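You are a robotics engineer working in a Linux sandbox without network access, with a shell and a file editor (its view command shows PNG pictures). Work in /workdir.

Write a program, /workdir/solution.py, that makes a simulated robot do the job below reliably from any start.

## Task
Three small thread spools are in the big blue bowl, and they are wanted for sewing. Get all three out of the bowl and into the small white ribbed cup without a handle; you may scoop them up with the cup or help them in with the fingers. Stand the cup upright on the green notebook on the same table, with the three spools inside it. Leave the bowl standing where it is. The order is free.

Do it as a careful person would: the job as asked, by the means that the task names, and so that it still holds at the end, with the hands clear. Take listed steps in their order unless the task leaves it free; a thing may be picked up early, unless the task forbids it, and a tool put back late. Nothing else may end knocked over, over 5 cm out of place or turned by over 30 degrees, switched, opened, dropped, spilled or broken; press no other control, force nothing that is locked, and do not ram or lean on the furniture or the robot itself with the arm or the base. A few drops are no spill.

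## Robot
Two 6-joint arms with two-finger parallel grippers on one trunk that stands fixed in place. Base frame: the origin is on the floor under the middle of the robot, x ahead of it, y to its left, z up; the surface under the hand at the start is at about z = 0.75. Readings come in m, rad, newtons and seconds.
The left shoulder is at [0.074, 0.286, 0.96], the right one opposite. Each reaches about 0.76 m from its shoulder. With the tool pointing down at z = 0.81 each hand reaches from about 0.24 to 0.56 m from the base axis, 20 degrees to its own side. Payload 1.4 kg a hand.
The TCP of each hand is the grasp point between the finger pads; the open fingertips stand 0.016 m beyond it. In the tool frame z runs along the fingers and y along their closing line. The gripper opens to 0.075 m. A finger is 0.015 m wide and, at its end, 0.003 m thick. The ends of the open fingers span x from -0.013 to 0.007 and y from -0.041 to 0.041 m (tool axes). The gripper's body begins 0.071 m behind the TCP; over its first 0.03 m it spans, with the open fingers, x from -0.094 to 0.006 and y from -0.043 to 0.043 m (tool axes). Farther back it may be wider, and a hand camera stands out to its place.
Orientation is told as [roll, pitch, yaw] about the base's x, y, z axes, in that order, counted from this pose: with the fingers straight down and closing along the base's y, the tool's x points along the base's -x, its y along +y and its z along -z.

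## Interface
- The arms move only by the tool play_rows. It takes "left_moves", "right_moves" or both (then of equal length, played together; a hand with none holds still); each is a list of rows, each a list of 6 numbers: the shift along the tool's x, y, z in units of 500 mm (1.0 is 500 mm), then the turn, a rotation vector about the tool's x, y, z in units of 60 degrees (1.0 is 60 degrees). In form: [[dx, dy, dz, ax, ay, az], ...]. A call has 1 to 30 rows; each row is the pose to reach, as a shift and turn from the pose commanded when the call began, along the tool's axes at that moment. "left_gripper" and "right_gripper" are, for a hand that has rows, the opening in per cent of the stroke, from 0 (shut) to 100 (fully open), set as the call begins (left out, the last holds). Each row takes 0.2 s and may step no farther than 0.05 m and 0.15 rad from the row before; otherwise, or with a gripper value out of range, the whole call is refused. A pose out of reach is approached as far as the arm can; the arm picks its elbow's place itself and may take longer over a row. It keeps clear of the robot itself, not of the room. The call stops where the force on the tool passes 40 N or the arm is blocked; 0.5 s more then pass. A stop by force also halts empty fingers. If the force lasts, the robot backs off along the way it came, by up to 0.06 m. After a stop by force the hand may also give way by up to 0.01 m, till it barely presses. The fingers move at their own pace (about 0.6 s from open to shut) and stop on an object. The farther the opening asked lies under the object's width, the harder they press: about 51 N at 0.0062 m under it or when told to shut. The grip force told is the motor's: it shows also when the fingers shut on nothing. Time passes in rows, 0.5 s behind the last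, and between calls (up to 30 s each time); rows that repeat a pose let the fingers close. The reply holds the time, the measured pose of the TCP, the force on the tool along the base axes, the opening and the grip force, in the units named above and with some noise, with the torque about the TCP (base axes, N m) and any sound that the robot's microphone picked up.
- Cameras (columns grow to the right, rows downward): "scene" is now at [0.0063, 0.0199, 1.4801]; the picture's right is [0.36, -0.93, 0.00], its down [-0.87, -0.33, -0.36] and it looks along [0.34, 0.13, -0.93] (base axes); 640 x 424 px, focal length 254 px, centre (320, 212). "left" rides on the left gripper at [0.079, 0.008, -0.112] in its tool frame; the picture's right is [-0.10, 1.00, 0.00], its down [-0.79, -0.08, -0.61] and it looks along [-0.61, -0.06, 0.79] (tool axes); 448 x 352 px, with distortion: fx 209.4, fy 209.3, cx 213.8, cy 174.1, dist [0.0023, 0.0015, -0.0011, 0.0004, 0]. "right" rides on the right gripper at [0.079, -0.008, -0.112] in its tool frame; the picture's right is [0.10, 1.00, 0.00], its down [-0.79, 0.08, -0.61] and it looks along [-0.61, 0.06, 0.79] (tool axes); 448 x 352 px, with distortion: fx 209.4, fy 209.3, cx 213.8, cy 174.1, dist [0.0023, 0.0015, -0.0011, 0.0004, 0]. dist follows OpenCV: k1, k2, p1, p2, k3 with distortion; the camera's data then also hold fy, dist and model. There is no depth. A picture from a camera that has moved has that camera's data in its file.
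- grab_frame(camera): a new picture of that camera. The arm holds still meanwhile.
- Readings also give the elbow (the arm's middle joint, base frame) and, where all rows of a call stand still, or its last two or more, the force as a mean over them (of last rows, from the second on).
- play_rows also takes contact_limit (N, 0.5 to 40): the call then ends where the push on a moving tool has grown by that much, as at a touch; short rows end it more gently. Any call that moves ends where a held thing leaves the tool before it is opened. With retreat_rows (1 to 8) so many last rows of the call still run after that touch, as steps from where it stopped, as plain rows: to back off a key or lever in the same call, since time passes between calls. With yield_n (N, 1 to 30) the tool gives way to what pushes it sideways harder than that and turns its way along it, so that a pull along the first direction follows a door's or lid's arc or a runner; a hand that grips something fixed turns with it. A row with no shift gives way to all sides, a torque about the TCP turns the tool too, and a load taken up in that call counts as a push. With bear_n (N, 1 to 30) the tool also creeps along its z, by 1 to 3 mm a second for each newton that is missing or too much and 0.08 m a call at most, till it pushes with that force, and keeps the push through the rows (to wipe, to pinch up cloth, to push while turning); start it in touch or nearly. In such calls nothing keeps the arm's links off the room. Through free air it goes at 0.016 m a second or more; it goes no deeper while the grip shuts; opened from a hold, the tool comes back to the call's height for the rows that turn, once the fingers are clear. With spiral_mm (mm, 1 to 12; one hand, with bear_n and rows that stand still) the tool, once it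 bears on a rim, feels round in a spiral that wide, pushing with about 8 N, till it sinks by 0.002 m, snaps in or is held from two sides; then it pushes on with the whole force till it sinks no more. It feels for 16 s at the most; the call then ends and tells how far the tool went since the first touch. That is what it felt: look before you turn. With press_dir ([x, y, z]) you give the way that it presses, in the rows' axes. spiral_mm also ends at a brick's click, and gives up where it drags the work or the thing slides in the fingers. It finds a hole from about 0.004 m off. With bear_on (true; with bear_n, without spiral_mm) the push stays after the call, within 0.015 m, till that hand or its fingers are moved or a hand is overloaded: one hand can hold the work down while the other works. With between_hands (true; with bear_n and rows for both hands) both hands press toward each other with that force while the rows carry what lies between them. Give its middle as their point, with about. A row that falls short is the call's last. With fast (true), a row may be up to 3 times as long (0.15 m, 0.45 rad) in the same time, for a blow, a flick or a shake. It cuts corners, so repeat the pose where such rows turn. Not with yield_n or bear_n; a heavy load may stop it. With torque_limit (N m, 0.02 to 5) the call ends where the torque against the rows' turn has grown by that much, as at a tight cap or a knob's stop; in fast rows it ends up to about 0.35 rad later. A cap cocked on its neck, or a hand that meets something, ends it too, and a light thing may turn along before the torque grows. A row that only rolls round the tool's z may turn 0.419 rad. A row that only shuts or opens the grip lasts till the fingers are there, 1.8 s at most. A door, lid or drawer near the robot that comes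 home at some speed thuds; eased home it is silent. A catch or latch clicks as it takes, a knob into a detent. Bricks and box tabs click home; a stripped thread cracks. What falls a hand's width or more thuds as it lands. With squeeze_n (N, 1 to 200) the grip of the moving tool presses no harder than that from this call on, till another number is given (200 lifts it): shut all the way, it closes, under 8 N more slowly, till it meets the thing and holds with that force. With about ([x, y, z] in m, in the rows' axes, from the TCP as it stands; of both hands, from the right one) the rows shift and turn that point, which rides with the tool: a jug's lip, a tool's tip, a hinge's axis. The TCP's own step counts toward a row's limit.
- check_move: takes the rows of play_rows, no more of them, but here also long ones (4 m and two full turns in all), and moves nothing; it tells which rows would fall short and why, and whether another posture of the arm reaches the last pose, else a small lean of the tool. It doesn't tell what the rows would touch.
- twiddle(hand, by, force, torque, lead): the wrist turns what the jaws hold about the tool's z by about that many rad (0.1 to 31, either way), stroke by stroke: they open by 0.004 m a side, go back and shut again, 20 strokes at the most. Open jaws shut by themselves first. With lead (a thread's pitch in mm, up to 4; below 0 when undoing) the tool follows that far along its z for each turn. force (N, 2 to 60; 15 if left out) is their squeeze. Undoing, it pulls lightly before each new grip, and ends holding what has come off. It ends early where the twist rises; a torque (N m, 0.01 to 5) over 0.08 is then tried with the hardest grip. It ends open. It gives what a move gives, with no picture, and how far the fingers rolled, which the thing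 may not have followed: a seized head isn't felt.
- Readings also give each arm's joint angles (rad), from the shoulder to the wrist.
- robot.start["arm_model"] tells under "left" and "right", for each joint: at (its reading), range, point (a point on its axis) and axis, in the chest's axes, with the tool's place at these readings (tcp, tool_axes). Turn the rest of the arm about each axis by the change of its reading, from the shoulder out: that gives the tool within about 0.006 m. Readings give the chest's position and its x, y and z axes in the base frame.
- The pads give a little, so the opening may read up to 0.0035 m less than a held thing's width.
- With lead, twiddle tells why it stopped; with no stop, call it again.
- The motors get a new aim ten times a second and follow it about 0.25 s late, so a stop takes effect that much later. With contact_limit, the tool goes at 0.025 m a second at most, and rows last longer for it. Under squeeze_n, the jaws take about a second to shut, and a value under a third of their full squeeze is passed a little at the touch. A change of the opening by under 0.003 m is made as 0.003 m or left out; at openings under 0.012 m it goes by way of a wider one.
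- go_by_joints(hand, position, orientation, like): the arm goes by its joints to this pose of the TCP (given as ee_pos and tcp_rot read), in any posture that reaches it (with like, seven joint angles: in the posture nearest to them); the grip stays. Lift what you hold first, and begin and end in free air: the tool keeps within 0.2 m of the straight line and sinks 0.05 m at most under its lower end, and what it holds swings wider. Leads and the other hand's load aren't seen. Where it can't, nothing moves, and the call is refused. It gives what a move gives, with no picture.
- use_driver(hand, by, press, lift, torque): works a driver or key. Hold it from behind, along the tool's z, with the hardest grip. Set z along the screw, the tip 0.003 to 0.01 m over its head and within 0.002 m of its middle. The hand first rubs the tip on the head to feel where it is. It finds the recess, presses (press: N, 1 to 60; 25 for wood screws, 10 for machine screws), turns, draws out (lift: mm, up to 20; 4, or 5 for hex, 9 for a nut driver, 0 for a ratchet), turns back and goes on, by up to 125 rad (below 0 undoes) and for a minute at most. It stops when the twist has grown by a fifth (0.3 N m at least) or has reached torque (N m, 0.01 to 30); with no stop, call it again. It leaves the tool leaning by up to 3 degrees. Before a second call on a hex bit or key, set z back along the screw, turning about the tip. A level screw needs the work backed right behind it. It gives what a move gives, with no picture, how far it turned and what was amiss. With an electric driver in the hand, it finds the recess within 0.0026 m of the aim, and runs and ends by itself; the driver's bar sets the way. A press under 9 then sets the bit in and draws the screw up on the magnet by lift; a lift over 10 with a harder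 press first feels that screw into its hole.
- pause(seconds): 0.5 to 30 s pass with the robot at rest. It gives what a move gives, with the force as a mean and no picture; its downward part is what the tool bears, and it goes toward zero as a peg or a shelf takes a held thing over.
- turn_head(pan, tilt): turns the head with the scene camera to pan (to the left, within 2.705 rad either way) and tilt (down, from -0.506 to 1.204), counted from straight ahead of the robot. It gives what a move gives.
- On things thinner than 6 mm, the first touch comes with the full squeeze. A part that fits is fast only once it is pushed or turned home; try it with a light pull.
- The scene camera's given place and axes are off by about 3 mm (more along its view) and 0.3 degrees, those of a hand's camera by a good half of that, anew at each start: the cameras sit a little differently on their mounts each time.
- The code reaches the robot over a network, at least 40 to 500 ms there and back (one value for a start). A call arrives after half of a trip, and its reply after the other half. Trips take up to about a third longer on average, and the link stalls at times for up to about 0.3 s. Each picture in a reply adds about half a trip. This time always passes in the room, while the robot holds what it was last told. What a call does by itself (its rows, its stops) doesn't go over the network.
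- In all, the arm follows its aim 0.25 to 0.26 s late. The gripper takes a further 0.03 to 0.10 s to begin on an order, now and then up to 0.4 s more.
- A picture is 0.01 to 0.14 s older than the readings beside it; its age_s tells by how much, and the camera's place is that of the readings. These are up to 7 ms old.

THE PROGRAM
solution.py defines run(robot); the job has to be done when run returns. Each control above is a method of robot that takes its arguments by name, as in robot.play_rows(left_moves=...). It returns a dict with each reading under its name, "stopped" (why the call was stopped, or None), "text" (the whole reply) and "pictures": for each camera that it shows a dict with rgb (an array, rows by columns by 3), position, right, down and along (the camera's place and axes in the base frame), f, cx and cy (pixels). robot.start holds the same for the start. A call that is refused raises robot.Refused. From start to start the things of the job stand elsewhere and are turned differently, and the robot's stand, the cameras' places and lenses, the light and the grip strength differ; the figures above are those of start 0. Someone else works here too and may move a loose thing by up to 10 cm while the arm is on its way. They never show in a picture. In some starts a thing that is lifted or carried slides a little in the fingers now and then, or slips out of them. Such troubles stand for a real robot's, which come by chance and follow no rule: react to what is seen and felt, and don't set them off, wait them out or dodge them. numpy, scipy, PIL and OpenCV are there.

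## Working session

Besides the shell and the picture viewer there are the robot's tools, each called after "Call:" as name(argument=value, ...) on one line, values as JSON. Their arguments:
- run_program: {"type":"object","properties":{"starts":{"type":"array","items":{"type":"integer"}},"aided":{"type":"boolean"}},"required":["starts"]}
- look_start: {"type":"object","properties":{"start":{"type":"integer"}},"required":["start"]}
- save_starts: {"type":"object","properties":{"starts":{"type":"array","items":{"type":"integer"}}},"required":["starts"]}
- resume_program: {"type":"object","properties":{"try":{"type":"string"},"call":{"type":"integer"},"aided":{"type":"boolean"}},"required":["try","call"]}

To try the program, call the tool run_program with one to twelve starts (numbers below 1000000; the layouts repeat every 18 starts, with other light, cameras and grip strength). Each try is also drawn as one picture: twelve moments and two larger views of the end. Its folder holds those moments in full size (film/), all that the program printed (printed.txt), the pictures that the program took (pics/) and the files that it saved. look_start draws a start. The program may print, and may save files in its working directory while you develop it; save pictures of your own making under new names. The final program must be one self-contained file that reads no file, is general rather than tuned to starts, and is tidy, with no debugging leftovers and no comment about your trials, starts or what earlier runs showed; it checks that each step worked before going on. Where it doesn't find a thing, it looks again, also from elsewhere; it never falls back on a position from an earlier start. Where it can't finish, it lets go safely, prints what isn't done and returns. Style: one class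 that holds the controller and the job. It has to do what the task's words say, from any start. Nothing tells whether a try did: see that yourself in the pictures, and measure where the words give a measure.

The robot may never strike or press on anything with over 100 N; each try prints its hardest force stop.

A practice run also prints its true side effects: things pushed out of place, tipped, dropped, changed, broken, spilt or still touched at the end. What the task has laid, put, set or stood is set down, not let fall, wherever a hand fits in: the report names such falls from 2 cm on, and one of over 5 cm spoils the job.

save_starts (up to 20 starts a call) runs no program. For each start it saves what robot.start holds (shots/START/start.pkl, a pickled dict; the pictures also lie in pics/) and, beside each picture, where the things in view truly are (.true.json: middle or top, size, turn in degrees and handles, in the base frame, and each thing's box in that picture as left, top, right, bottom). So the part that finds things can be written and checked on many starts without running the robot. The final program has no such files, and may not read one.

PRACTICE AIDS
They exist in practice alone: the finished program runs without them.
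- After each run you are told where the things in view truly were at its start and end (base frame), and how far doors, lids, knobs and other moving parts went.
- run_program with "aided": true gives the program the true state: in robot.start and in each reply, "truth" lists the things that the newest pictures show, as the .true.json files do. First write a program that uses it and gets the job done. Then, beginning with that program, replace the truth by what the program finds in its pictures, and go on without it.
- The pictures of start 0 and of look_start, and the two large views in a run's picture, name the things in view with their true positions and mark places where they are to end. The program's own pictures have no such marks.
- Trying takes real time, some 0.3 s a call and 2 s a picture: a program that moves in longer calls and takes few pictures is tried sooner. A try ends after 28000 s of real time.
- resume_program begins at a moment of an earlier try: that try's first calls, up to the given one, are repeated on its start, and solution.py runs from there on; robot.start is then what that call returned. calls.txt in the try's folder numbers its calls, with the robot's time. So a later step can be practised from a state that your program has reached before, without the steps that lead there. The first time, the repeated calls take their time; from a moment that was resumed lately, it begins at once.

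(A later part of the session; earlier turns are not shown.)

Call:
run_program(starts=[126,127,128,129,130,131,132,133,134])

```text
start 126: the program ran to its end; ended at 292 s after 213 calls; force stops 0; side effects: none; picture: runs/024_start126/film.png
truly, at the start (base frame, m): thread spool middle [0.52, -0.08, 0.775], turned 90.0 degrees; sorting dish middle [0.417, -0.238, 0.773], turned 96.0 degrees; thread spool middle [0.52, -0.02, 0.775], turned 90.0 degrees; thread spool middle [0.47, -0.05, 0.775], turned 90.0 degrees; notebook middle [0.427, 0.272, 0.756], turned 79.0 degrees; washing bowl middle [0.5, -0.05, 0.781], turned 90.0 degrees; felt pen cap middle [0.682, -0.315, 0.888], turned -141.0 degrees; felt pen cap middle [0.681, -0.333, 0.894], turned -91.0 degrees
truly, at the end (base frame, m): thread spool middle [0.408, 0.276, 0.792], turned 129.0 degrees; sorting dish middle [0.426, 0.282, 0.786], turned 175.0 degrees; thread spool middle [0.445, 0.276, 0.792], turned -157.0 degrees; thread spool middle [0.428, 0.302, 0.792], turned 149.0 degrees; notebook middle [0.427, 0.272, 0.756], turned 79.0 degrees
truly, parts that move: roller drum turns from 0 (shut) to 360 (open) degrees: 0.6 at the start, 0.6 to 0.6 on the way, 0.6 at the end; ink pad lid turns from 0 (shut) to 180 (open) degrees: 180 at the start, 180 to 180 on the way, 180 at the end
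Done: the cup stands on the notebook with all three spools in it.

start 127: the program ran to its end; ended at 309 s after 238 calls; force stops 0; side effects: none; picture: runs/024_start127/film.png
truly, at the start (base frame, m): thread spool middle [0.57, -0.08, 0.775], turned 90.0 degrees; sorting dish middle [0.593, -0.321, 0.773], turned 141.0 degrees; thread spool middle [0.57, -0.02, 0.775], turned 90.0 degrees; thread spool middle [0.52, -0.05, 0.775], turned 90.0 degrees; notebook middle [0.465, 0.27, 0.756], turned -141.0 degrees; washing bowl middle [0.55, -0.05, 0.781], turned 90.0 degrees; felt pen cap middle [0.731, -0.315, 0.888], turned -141.0 degrees; felt pen cap middle [0.731, -0.334, 0.894], turned -91.0 degrees; gel pen cap middle [0.742, -0.297, 0.882], turned 172.0 degrees; felt pen cap middle [0.742, -0.351, 0.886], turned -41.0 degrees; ballpoint pen cap middle [0.756, -0.287, 0.876], turned 127.0 degrees
truly, at the end (base frame, m): thread spool middle [0.476, 0.254, 0.792], turned -117.0 degrees; sorting dish middle [0.458, 0.26, 0.786], turned -140.0 degrees; thread spool middle [0.438, 0.259, 0.792], turned 76.0 degrees; thread spool middle [0.461, 0.282, 0.792], turned 139.0 degrees; notebook middle [0.465, 0.27, 0.756], turned -141.0 degrees
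truly, parts that move: roller drum turns from 0 (shut) to 360 (open) degrees: 0.6 at the start, 0.6 to 0.6 on the way, 0.6 at the end
Setback: the spool is not seen where it was.
Done: the cup stands on the notebook with all three spools in it.

start 128: the program ran to its end; ended at 283 s after 223 calls; force stops 0; side effects: none; picture: runs/024_start128/film.png
truly, at the start (base frame, m): thread spool middle [0.57, -0.08, 0.775], turned 90.0 degrees; sorting dish middle [0.608, -0.339, 0.773], turned -175.0 degrees; thread spool middle [0.57, -0.02, 0.775], turned 90.0 degrees; thread spool middle [0.52, -0.05, 0.775], turned 90.0 degrees; notebook middle [0.496, 0.234, 0.756], turned 164.0 degrees; washing bowl middle [0.55, -0.05, 0.781], turned 90.0 degrees; felt pen cap middle [0.731, -0.315, 0.888], turned -141.0 degrees; felt pen cap middle [0.731, -0.334, 0.894], turned -91.0 degrees; gel pen cap middle [0.742, -0.297, 0.882], turned 172.0 degrees; felt pen cap middle [0.742, -0.351, 0.886], turned -41.0 degrees
truly, at the end (base frame, m): thread spool middle [0.51, 0.22, 0.792], turned -125.0 degrees; sorting dish middle [0.491, 0.23, 0.786], turned -97.0 degrees; thread spool middle [0.472, 0.228, 0.792], turned 70.0 degrees; thread spool middle [0.494, 0.25, 0.792], turned 136.0 degrees; notebook middle [0.496, 0.234, 0.756], turned 163.0 degrees
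truly, parts that move: roller drum turns from 0 (shut) to 360 (open) degrees: 0.6 at the start, 0.6 to 0.6 on the way, 0.6 at the end
Done: the cup stands on the notebook with all three spools in it.

start 129: the program ran to its end; ended at 340 s after 233 calls; force stops 0; side effects: none; picture: runs/024_start129/film.png
truly, at the start (base frame, m): thread spool middle [0.52, -0.03, 0.775], turned 90.0 degrees; sorting dish middle [0.495, -0.293, 0.773], turned -8.0 degrees; thread spool middle [0.52, 0.03, 0.775], turned 90.0 degrees; thread spool middle [0.47, 0.0, 0.775], turned 90.0 degrees; notebook middle [0.414, 0.36, 0.756], turned -111.0 degrees; washing bowl middle [0.5, 0.0, 0.781], turned 90.0 degrees; rubber roller middle [0.634, 0.134, 0.762], turned 98.0 degrees; roller drum middle [0.625, 0.2, 0.766], turned to 0.6 degrees (shut 0.0, open 360.0)
truly, at the end (base frame, m): thread spool middle [0.385, 0.337, 0.792], turned 139.0 degrees; sorting dish middle [0.405, 0.347, 0.786], turned 92.0 degrees; thread spool middle [0.422, 0.348, 0.792], turned -150.0 degrees; thread spool middle [0.398, 0.369, 0.792], turned 170.0 degrees; notebook middle [0.414, 0.36, 0.756], turned -111.0 degrees; rubber stamp middle [0.61, 0.485, 0.789], turned 105.0 degrees
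truly, parts that move: roller drum turns from 0 (shut) to 360 (open) degrees: 0.6 at the start, 0.6 to 0.6 on the way, 0.6 at the end; ink pad lid turns from 0 (shut) to 180 (open) degrees: 180 at the start, 180 to 180 on the way, 180 at the end
Done: the cup stands on the notebook with all three spools in it.

start 130: the program ran to its end; ended at 287 s after 221 calls; force stops 0; side effects: none; picture: runs/024_start130/film.png
truly, at the start (base frame, m): thread spool middle [0.47, -0.13, 0.775], turned 90.0 degrees; sorting dish middle [0.503, -0.321, 0.773], turned 127.0 degrees; thread spool middle [0.47, -0.07, 0.775], turned 90.0 degrees; thread spool middle [0.42, -0.1, 0.775], turned 90.0 degrees; notebook middle [0.367, 0.238, 0.756], turned 126.0 degrees; washing bowl middle [0.45, -0.1, 0.781], turned 90.0 degrees; felt pen cap middle [0.631, -0.365, 0.888], turned -141.0 degrees; gel pen cap middle [0.642, -0.347, 0.882], turned 172.0 degrees; felt pen cap middle [0.631, -0.384, 0.894], turned -91.0 degrees; ballpoint pen cap middle [0.656, -0.337, 0.876], turned 127.0 degrees; felt pen cap middle [0.642, -0.401, 0.886], turned -41.0 degrees; roller drum middle [0.575, 0.1, 0.766], turned to 0.6 degrees (shut 0.0, open 360.0); felt pen middle [0.64, -0.366, 0.827], turned -141.0 degrees; felt pen middle [0.64, -0.381, 0.83], turned -91.0 degrees; permanent marker cap middle [0.67, -0.374, 0.877], turned 90.0 degrees; rubber roller middle [0.584, 0.034, 0.762], turned 98.0 degrees
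truly, at the end (base frame, m): thread spool middle [0.342, 0.233, 0.792], turned 146.0 degrees; sorting dish middle [0.363, 0.238, 0.786], turned -143.0 degrees; thread spool middle [0.381, 0.23, 0.792], turned -158.0 degrees; thread spool middle [0.367, 0.259, 0.792], turned 142.0 degrees; notebook middle [0.367, 0.238, 0.756], turned 126.0 degrees; rubber stamp middle [0.56, 0.385, 0.789], turned 105.0 degrees; ink pad lid middle [0.578, 0.578, 0.752], turned to 180.0 degrees (shut 0.0, open 180.0)
truly, parts that move: roller drum turns from 0 (shut) to 360 (open) degrees: 0.6 at the start, 0.6 to 0.6 on the way, 0.6 at the end; ink pad lid turns from 0 (shut) to 180 (open) degrees: 180 at the start, 180 to 180 on the way, 180 at the end
Done: the cup stands on the notebook with all three spools in it.

start 131: the program ran to its end; ended at 307 s after 239 calls; force stops 0; side effects: none; picture: runs/024_start131/film.png
truly, at the start (base frame, m): thread spool middle [0.52, -0.08, 0.775], turned 90.0 degrees; sorting dish middle [0.438, -0.339, 0.773], turned 133.0 degrees; thread spool middle [0.52, -0.02, 0.775], turned 90.0 degrees; thread spool middle [0.47, -0.05, 0.775], turned 90.0 degrees; notebook middle [0.424, 0.325, 0.756], turned 35.0 degrees; washing bowl middle [0.5, -0.05, 0.781], turned 90.0 degrees; felt pen cap middle [0.681, -0.315, 0.888], turned -141.0 degrees; felt pen cap middle [0.681, -0.334, 0.894], turned -91.0 degrees; gel pen cap middle [0.692, -0.297, 0.882], turned 172.0 degrees; felt pen cap middle [0.692, -0.351, 0.886], turned -41.0 degrees; ballpoint pen cap middle [0.706, -0.287, 0.876], turned 127.0 degrees; roller drum middle [0.625, 0.15, 0.766], turned to 0.6 degrees (shut 0.0, open 360.0);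 rubber roller middle [0.634, 0.084, 0.762], turned 98.0 degrees; felt pen middle [0.69, -0.316, 0.827], turned -141.0 degrees; permanent marker cap middle [0.72, -0.324, 0.877], turned 90.0 degrees; felt pen middle [0.69, -0.331, 0.83], turned -91.0 degrees
truly, at the end (base frame, m): thread spool middle [0.406, 0.317, 0.792], turned 147.0 degrees; sorting dish middle [0.426, 0.327, 0.786], turned -127.0 degrees; thread spool middle [0.444, 0.323, 0.792], turned -133.0 degrees; thread spool middle [0.422, 0.348, 0.792], turned 153.0 degrees; notebook middle [0.424, 0.325, 0.756], turned 35.0 degrees
truly, parts that move: roller drum turns from 0 (shut) to 360 (open) degrees: 0.6 at the start, 0.6 to 0.6 on the way, 0.6 at the end; ink pad lid turns from 0 (shut) to 180 (open) degrees: 180 at the start, 180 to 180 on the way, 180 at the end
Done: the cup stands on the notebook with all three spools in it.

start 132: the program ran to its end; ended at 349 s after 237 calls; force stops 0; side effects: none; picture: runs/024_start132/film.png
truly, at the start (base frame, m): thread spool middle [0.57, -0.08, 0.775], turned 90.0 degrees; sorting dish middle [0.535, -0.278, 0.773], turned 21.0 degrees; thread spool middle [0.57, -0.02, 0.775], turned 90.0 degrees; thread spool middle [0.52, -0.05, 0.775], turned 90.0 degrees; notebook middle [0.509, 0.269, 0.756], turned 19.0 degrees; washing bowl middle [0.55, -0.05, 0.781], turned 90.0 degrees; felt pen cap middle [0.731, -0.315, 0.888], turned -141.0 degrees; felt pen cap middle [0.731, -0.334, 0.894], turned -91.0 degrees; gel pen cap middle [0.742, -0.297, 0.882], turned 172.0 degrees; felt pen cap middle [0.742, -0.351, 0.886], turned -41.0 degrees
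truly, at the end (base frame, m): thread spool middle [0.523, 0.26, 0.792], turned -113.0 degrees; sorting dish middle [0.503, 0.268, 0.786], turned 94.0 degrees; thread spool middle [0.484, 0.264, 0.792], turned 76.0 degrees; thread spool middle [0.506, 0.29, 0.792], turned 139.0 degrees; notebook middle [0.509, 0.269, 0.756], turned 19.0 degrees
truly, parts that move: roller drum turns from 0 (shut) to 360 (open) degrees: 0.6 at the start, 0.6 to 0.6 on the way, 0.6 at the end; ink pad lid turns from 0 (shut) to 180 (open) degrees: 180 at the start, 180 to 180 on the way, 180 at the end
Setback: the spool is not seen where it was.
Done: the cup stands on the notebook with all three spools in it.

start 133: the program ran to its end; ended at 372 s after 234 calls; force stops 0; side effects: none; picture: runs/024_start133/film.png
truly, at the start (base frame, m): thread spool middle [0.52, -0.13, 0.775], turned 90.0 degrees; sorting dish middle [0.417, -0.335, 0.773], turned 80.0 degrees; thread spool middle [0.52, -0.07, 0.775], turned 90.0 degrees; thread spool middle [0.47, -0.1, 0.775], turned 90.0 degrees; notebook middle [0.416, 0.143, 0.756], turned 166.0 degrees; washing bowl middle [0.5, -0.1, 0.781], turned 90.0 degrees; felt pen cap middle [0.682, -0.365, 0.888], turned -141.0 degrees; felt pen cap middle [0.681, -0.383, 0.894], turned -91.0 degrees; gel pen cap middle [0.692, -0.347, 0.882], turned 172.0 degrees; ballpoint pen cap middle [0.706, -0.337, 0.876], turned 128.0 degrees; roller drum middle [0.625, 0.1, 0.766], turned to 0.6 degrees (shut 0.0, open 360.0); felt pen cap middle [0.692, -0.4, 0.886], turned -41.0 degrees; rubber roller middle [0.634, 0.034, 0.762], turned 98.0 degrees; felt pen middle [0.691, -0.366, 0.827], turned -141.0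 degrees; felt pen middle [0.69, -0.381, 0.83], turned -91.0 degrees; permanent marker cap middle [0.72, -0.373, 0.877], turned 90.0 degrees
truly, at the end (base frame, m): thread spool middle [0.39, 0.15, 0.792], turned 128.0 degrees; sorting dish middle [0.412, 0.145, 0.786], turned 158.0 degrees; thread spool middle [0.426, 0.133, 0.792], turned -167.0 degrees; thread spool middle [0.421, 0.166, 0.792], turned 128.0 degrees; notebook middle [0.416, 0.143, 0.756], turned 166.0 degrees
truly, parts that move: roller drum turns from 0 (shut) to 360 (open) degrees: 0.6 at the start, 0.6 to 0.6 on the way, 0.6 at the end
Setback: the cup has moved.
Done: the cup stands on the notebook with all three spools in it.

start 134: the program ran to its end; ended at 300 s after 231 calls; force stops 0; side effects: none; picture: runs/024_start134/film.png
truly, at the start (base frame, m): thread spool middle [0.47, -0.03, 0.775], turned 90.0 degrees; sorting dish middle [0.491, -0.152, 0.773], turned -64.0 degrees; thread spool middle [0.47, 0.03, 0.775], turned 90.0 degrees; thread spool middle [0.42, 0.0, 0.775], turned 90.0 degrees; notebook middle [0.402, 0.214, 0.756], turned -167.0 degrees; washing bowl middle [0.45, 0.0, 0.781], turned 90.0 degrees; felt pen middle [0.64, -0.281, 0.83], turned -91.0 degrees; pencil middle [0.674, -0.239, 0.84], turned 80.0 degrees; rubber roller middle [0.584, 0.134, 0.762], turned 98.0 degrees; roller drum middle [0.575, 0.2, 0.766], turned to 0.6 degrees (shut 0.0, open 360.0); lamp cut-out middle [0.676, -0.026, 0.75], its own corners [[0.686, -0.053, 0.75], [0.689, -0.021, 0.75], [0.658, -0.014, 0.75], [0.671, -0.05, 0.75]], 100% lying open; pen cup middle [0.672, -0.274, 0.796], turned 90.0 degrees
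truly, at the end (base frame, m): thread spool middle [0.381, 0.21, 0.792], turned 70.0 degrees; sorting dish middle [0.401, 0.213, 0.786], turned -8.0 degrees; thread spool middle [0.415, 0.203, 0.792], turned -167.0 degrees; thread spool middle [0.405, 0.234, 0.792], turned 128.0 degrees; notebook middle [0.402, 0.214, 0.756], turned -167.0 degrees; rubber stamp middle [0.56, 0.485, 0.789], turned 105.0 degrees
truly, parts that move: roller drum turns from 0 (shut) to 360 (open) degrees: 0.6 at the start, 0.6 to 0.6 on the way, 0.6 at the end
Setback: the spool is not seen where it was.
Done: the cup stands on the notebook with all three spools in it.
```

View /workdir/runs/023_start122/film.png

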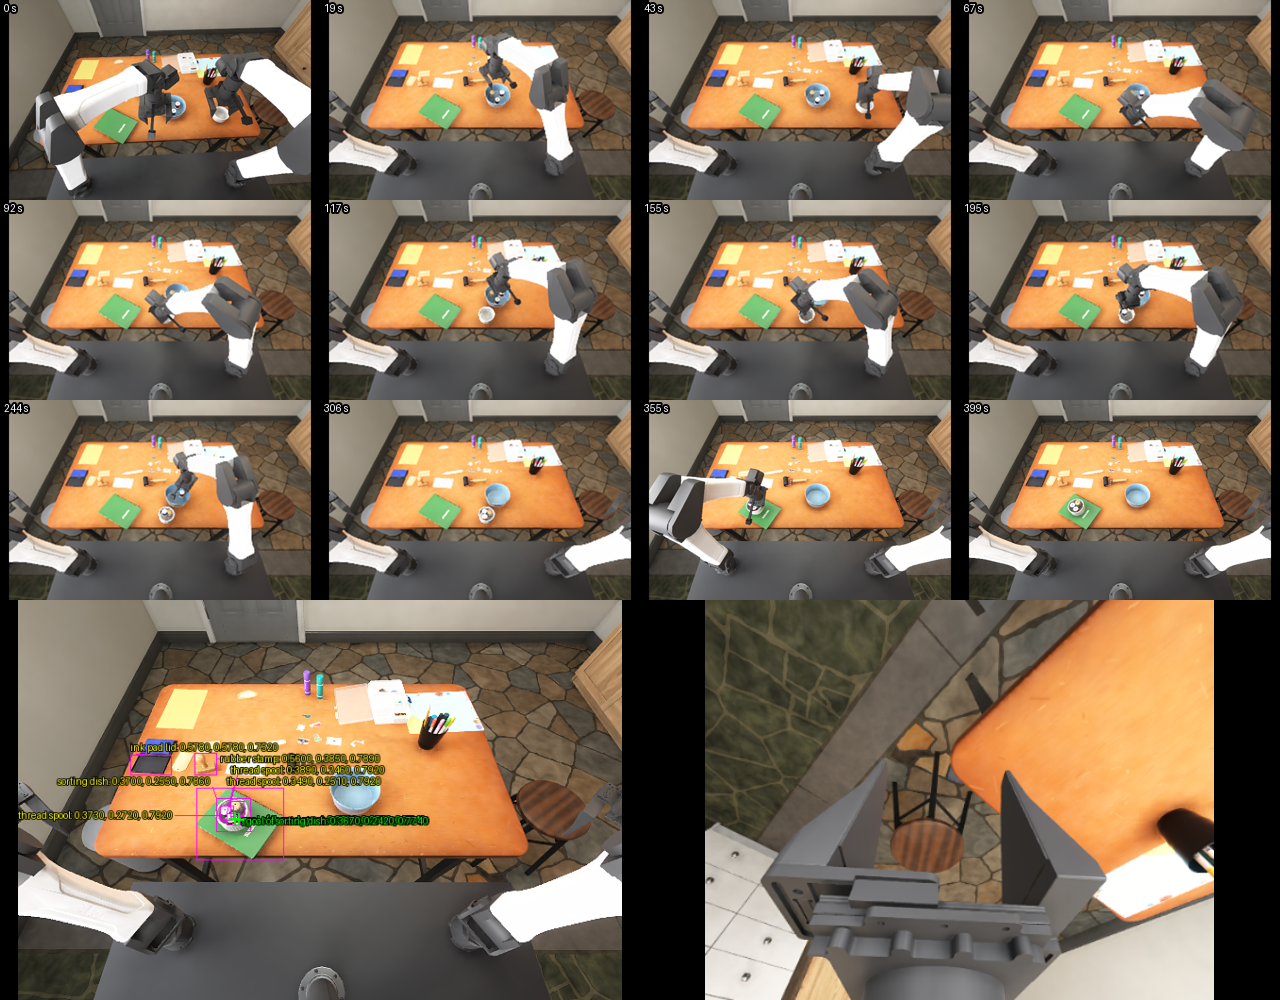

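```bash
cd /workdir && cmp solution.py runs/024_start134/solution.py && cmp solution.py runs/023_start117/solution.py && cmp solution.py final_v2.py && echo same; for s in 127 132 133 134; do echo "== $s"; cat runs/024_start$s/printed.txt; ls runs/024_start$s/pics | grep png | sed 's/.png//; s/_right/r/; s/_left/l/; s/_scene/S/' | tr '\n' ' '; echo; done
```

```text
same
== 127
Setback: the spool is not seen where it was.
Done: the cup stands on the notebook with all three spools in it.
000l 000r 000S 005S 008r 010r 013r 015r 020r 031r 034r 036r 038r 041r 043r 045r 048r 050r 070S 073r 075r 078r 082r 095r 098r 101r 107r 121r 123r 125r 128S 130r 133r 135r 139r 141r 152r 154r 162r 176r 178r 180r 184r 193r 198r 203r 216r 219S 221l 223l 225l 236l 238l 240l 242l 245l 247l 249l 250S 268S 270l 272S 
== 132
Setback: the spool is not seen where it was.
Done: the cup stands on the notebook with all three spools in it.
000l 000r 000S 005S 008r 010r 013r 015r 020r 022r 033r 036r 038r 040r 043r 045r 048r 067S 070r 072r 075r 079r 090r 095r 103r 117r 120r 122r 127r 137r 142r 148r 160r 162r 165r 169r 173S 175r 177r 180r 184r 193r 197r 204r 216r 218S 220l 222l 224l 234l 236l 238l 240l 243l 245l 247l 249l 250S 270S 272l 274S 
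== 133
Setback: the cup has moved.
Done: the cup stands on the notebook with all three spools in it.
000l 000r 000S 005S 008r 011r 014r 016r 020S 022r 025r 028r 030r 034r 048r 051r 053r 056r 058r 060r 063r 065r 084S 086r 089r 091r 096r 104r 106r 113r 126r 128r 131r 135r 145r 149r 158r 170r 173r 175r 179r 192r 196r 201r 213r 216S 219l 221l 226l 235l 237l 240l 242l 244l 245S 267S 269l 271S 
== 134
Setback: the spool is not seen where it was.
Done: the cup stands on the notebook with all three spools in it.
000l 000r 000S 005S 008r 010r 013r 015r 017r 028r 030r 033r 035r 037r 060S 063r 065r 068r 070r 081r 085r 091r 104r 107r 109r 114r 126r 130r 138r 150r 153r 155r 158r 162S 164r 166r 169r 173r 182r 185r 193r 207r 209S 211l 213l 218l 226l 228l 230l 233l 235l 237l 239l 241l 242S 260S 262l 264S 
```

```bash
cd /workdir && python3 - <<'EOF'
import cv2, numpy as np
rows=[("127",["123_right","125_right","130_right","133_right"]),
      ("132",["162_right","165_right","169_right","177_right"]),
      ("134",["153_right","155_right","158_right","166_right"]),
      ("133",["005_scene","014_right","016_right","020_scene"])]
out=[]
for s,ps in rows:
    r=[]
    for p in ps:
        im=cv2.imread(f"runs/024_start{s}/pics/{p}.png")
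        if 'scene' in p: im=im[60:300,200:505]
        im=cv2.resize(im,(360,283))
        cv2.putText(im,f"{s} {p}",(4,16),0,0.55,(0,0,0),3); cv2.putText(im,f"{s} {p}",(4,16),0,0.55,(255,255,255),1)
        r.append(im)
    out.append(np.hstack(r))
cv2.imwrite("/tmp/setbacks.png",np.vstack(out))
EOF
```

```text
(no output)
```

View /tmp/setbacks.png

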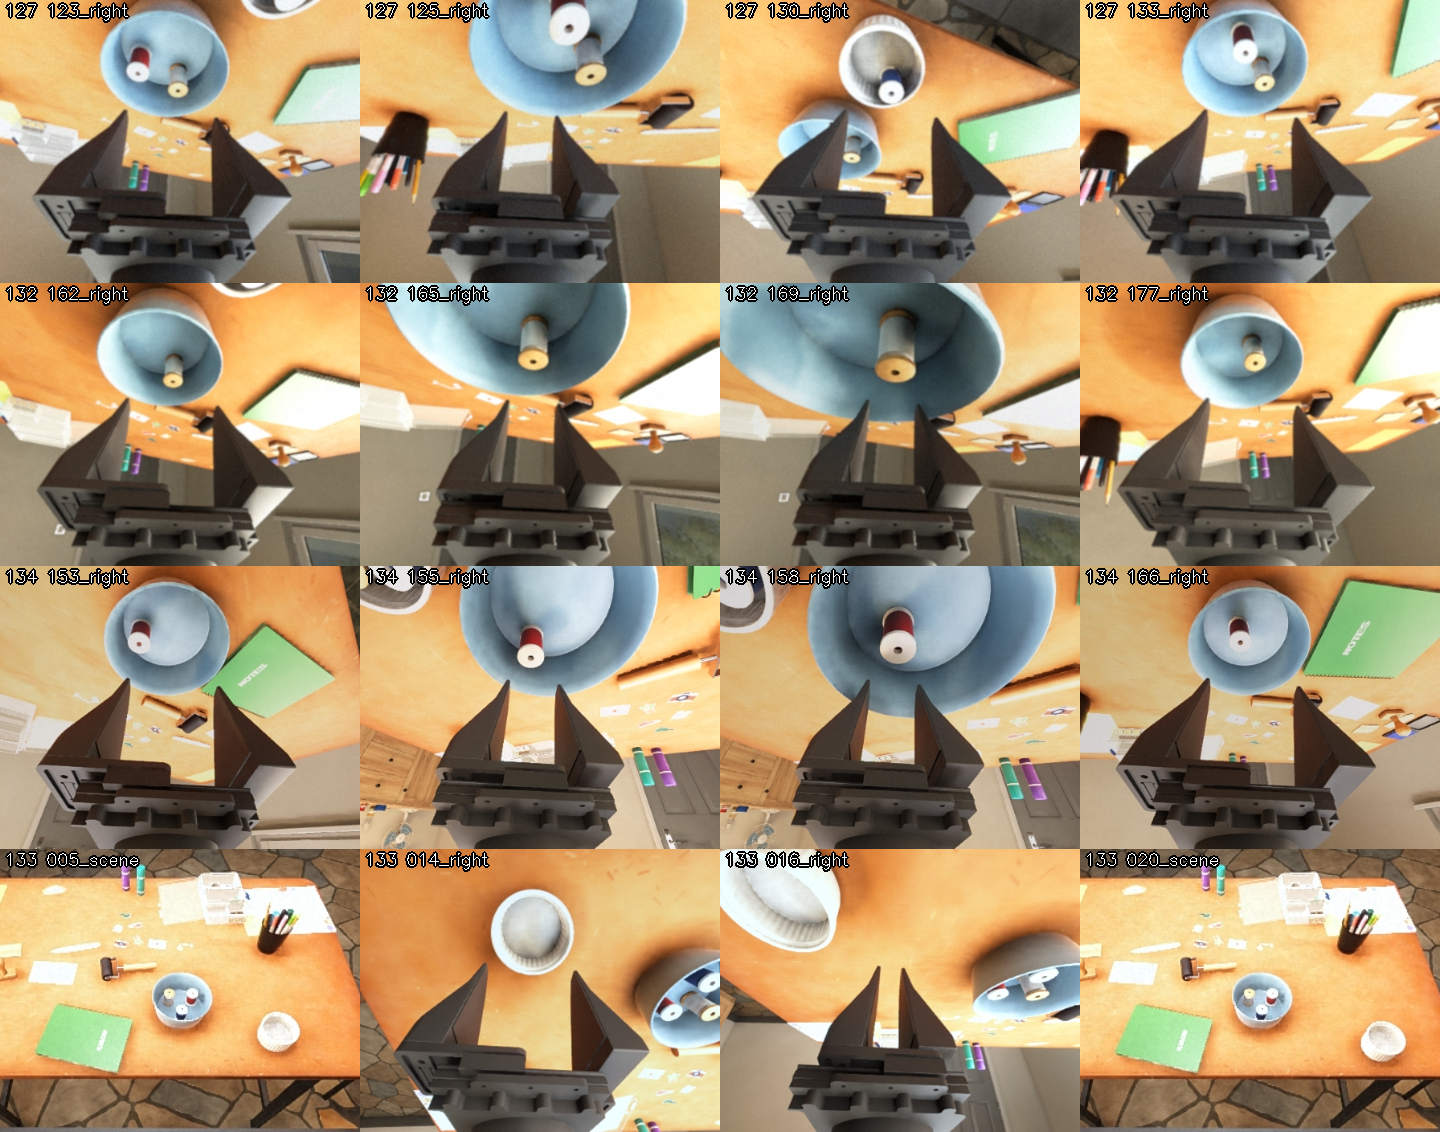

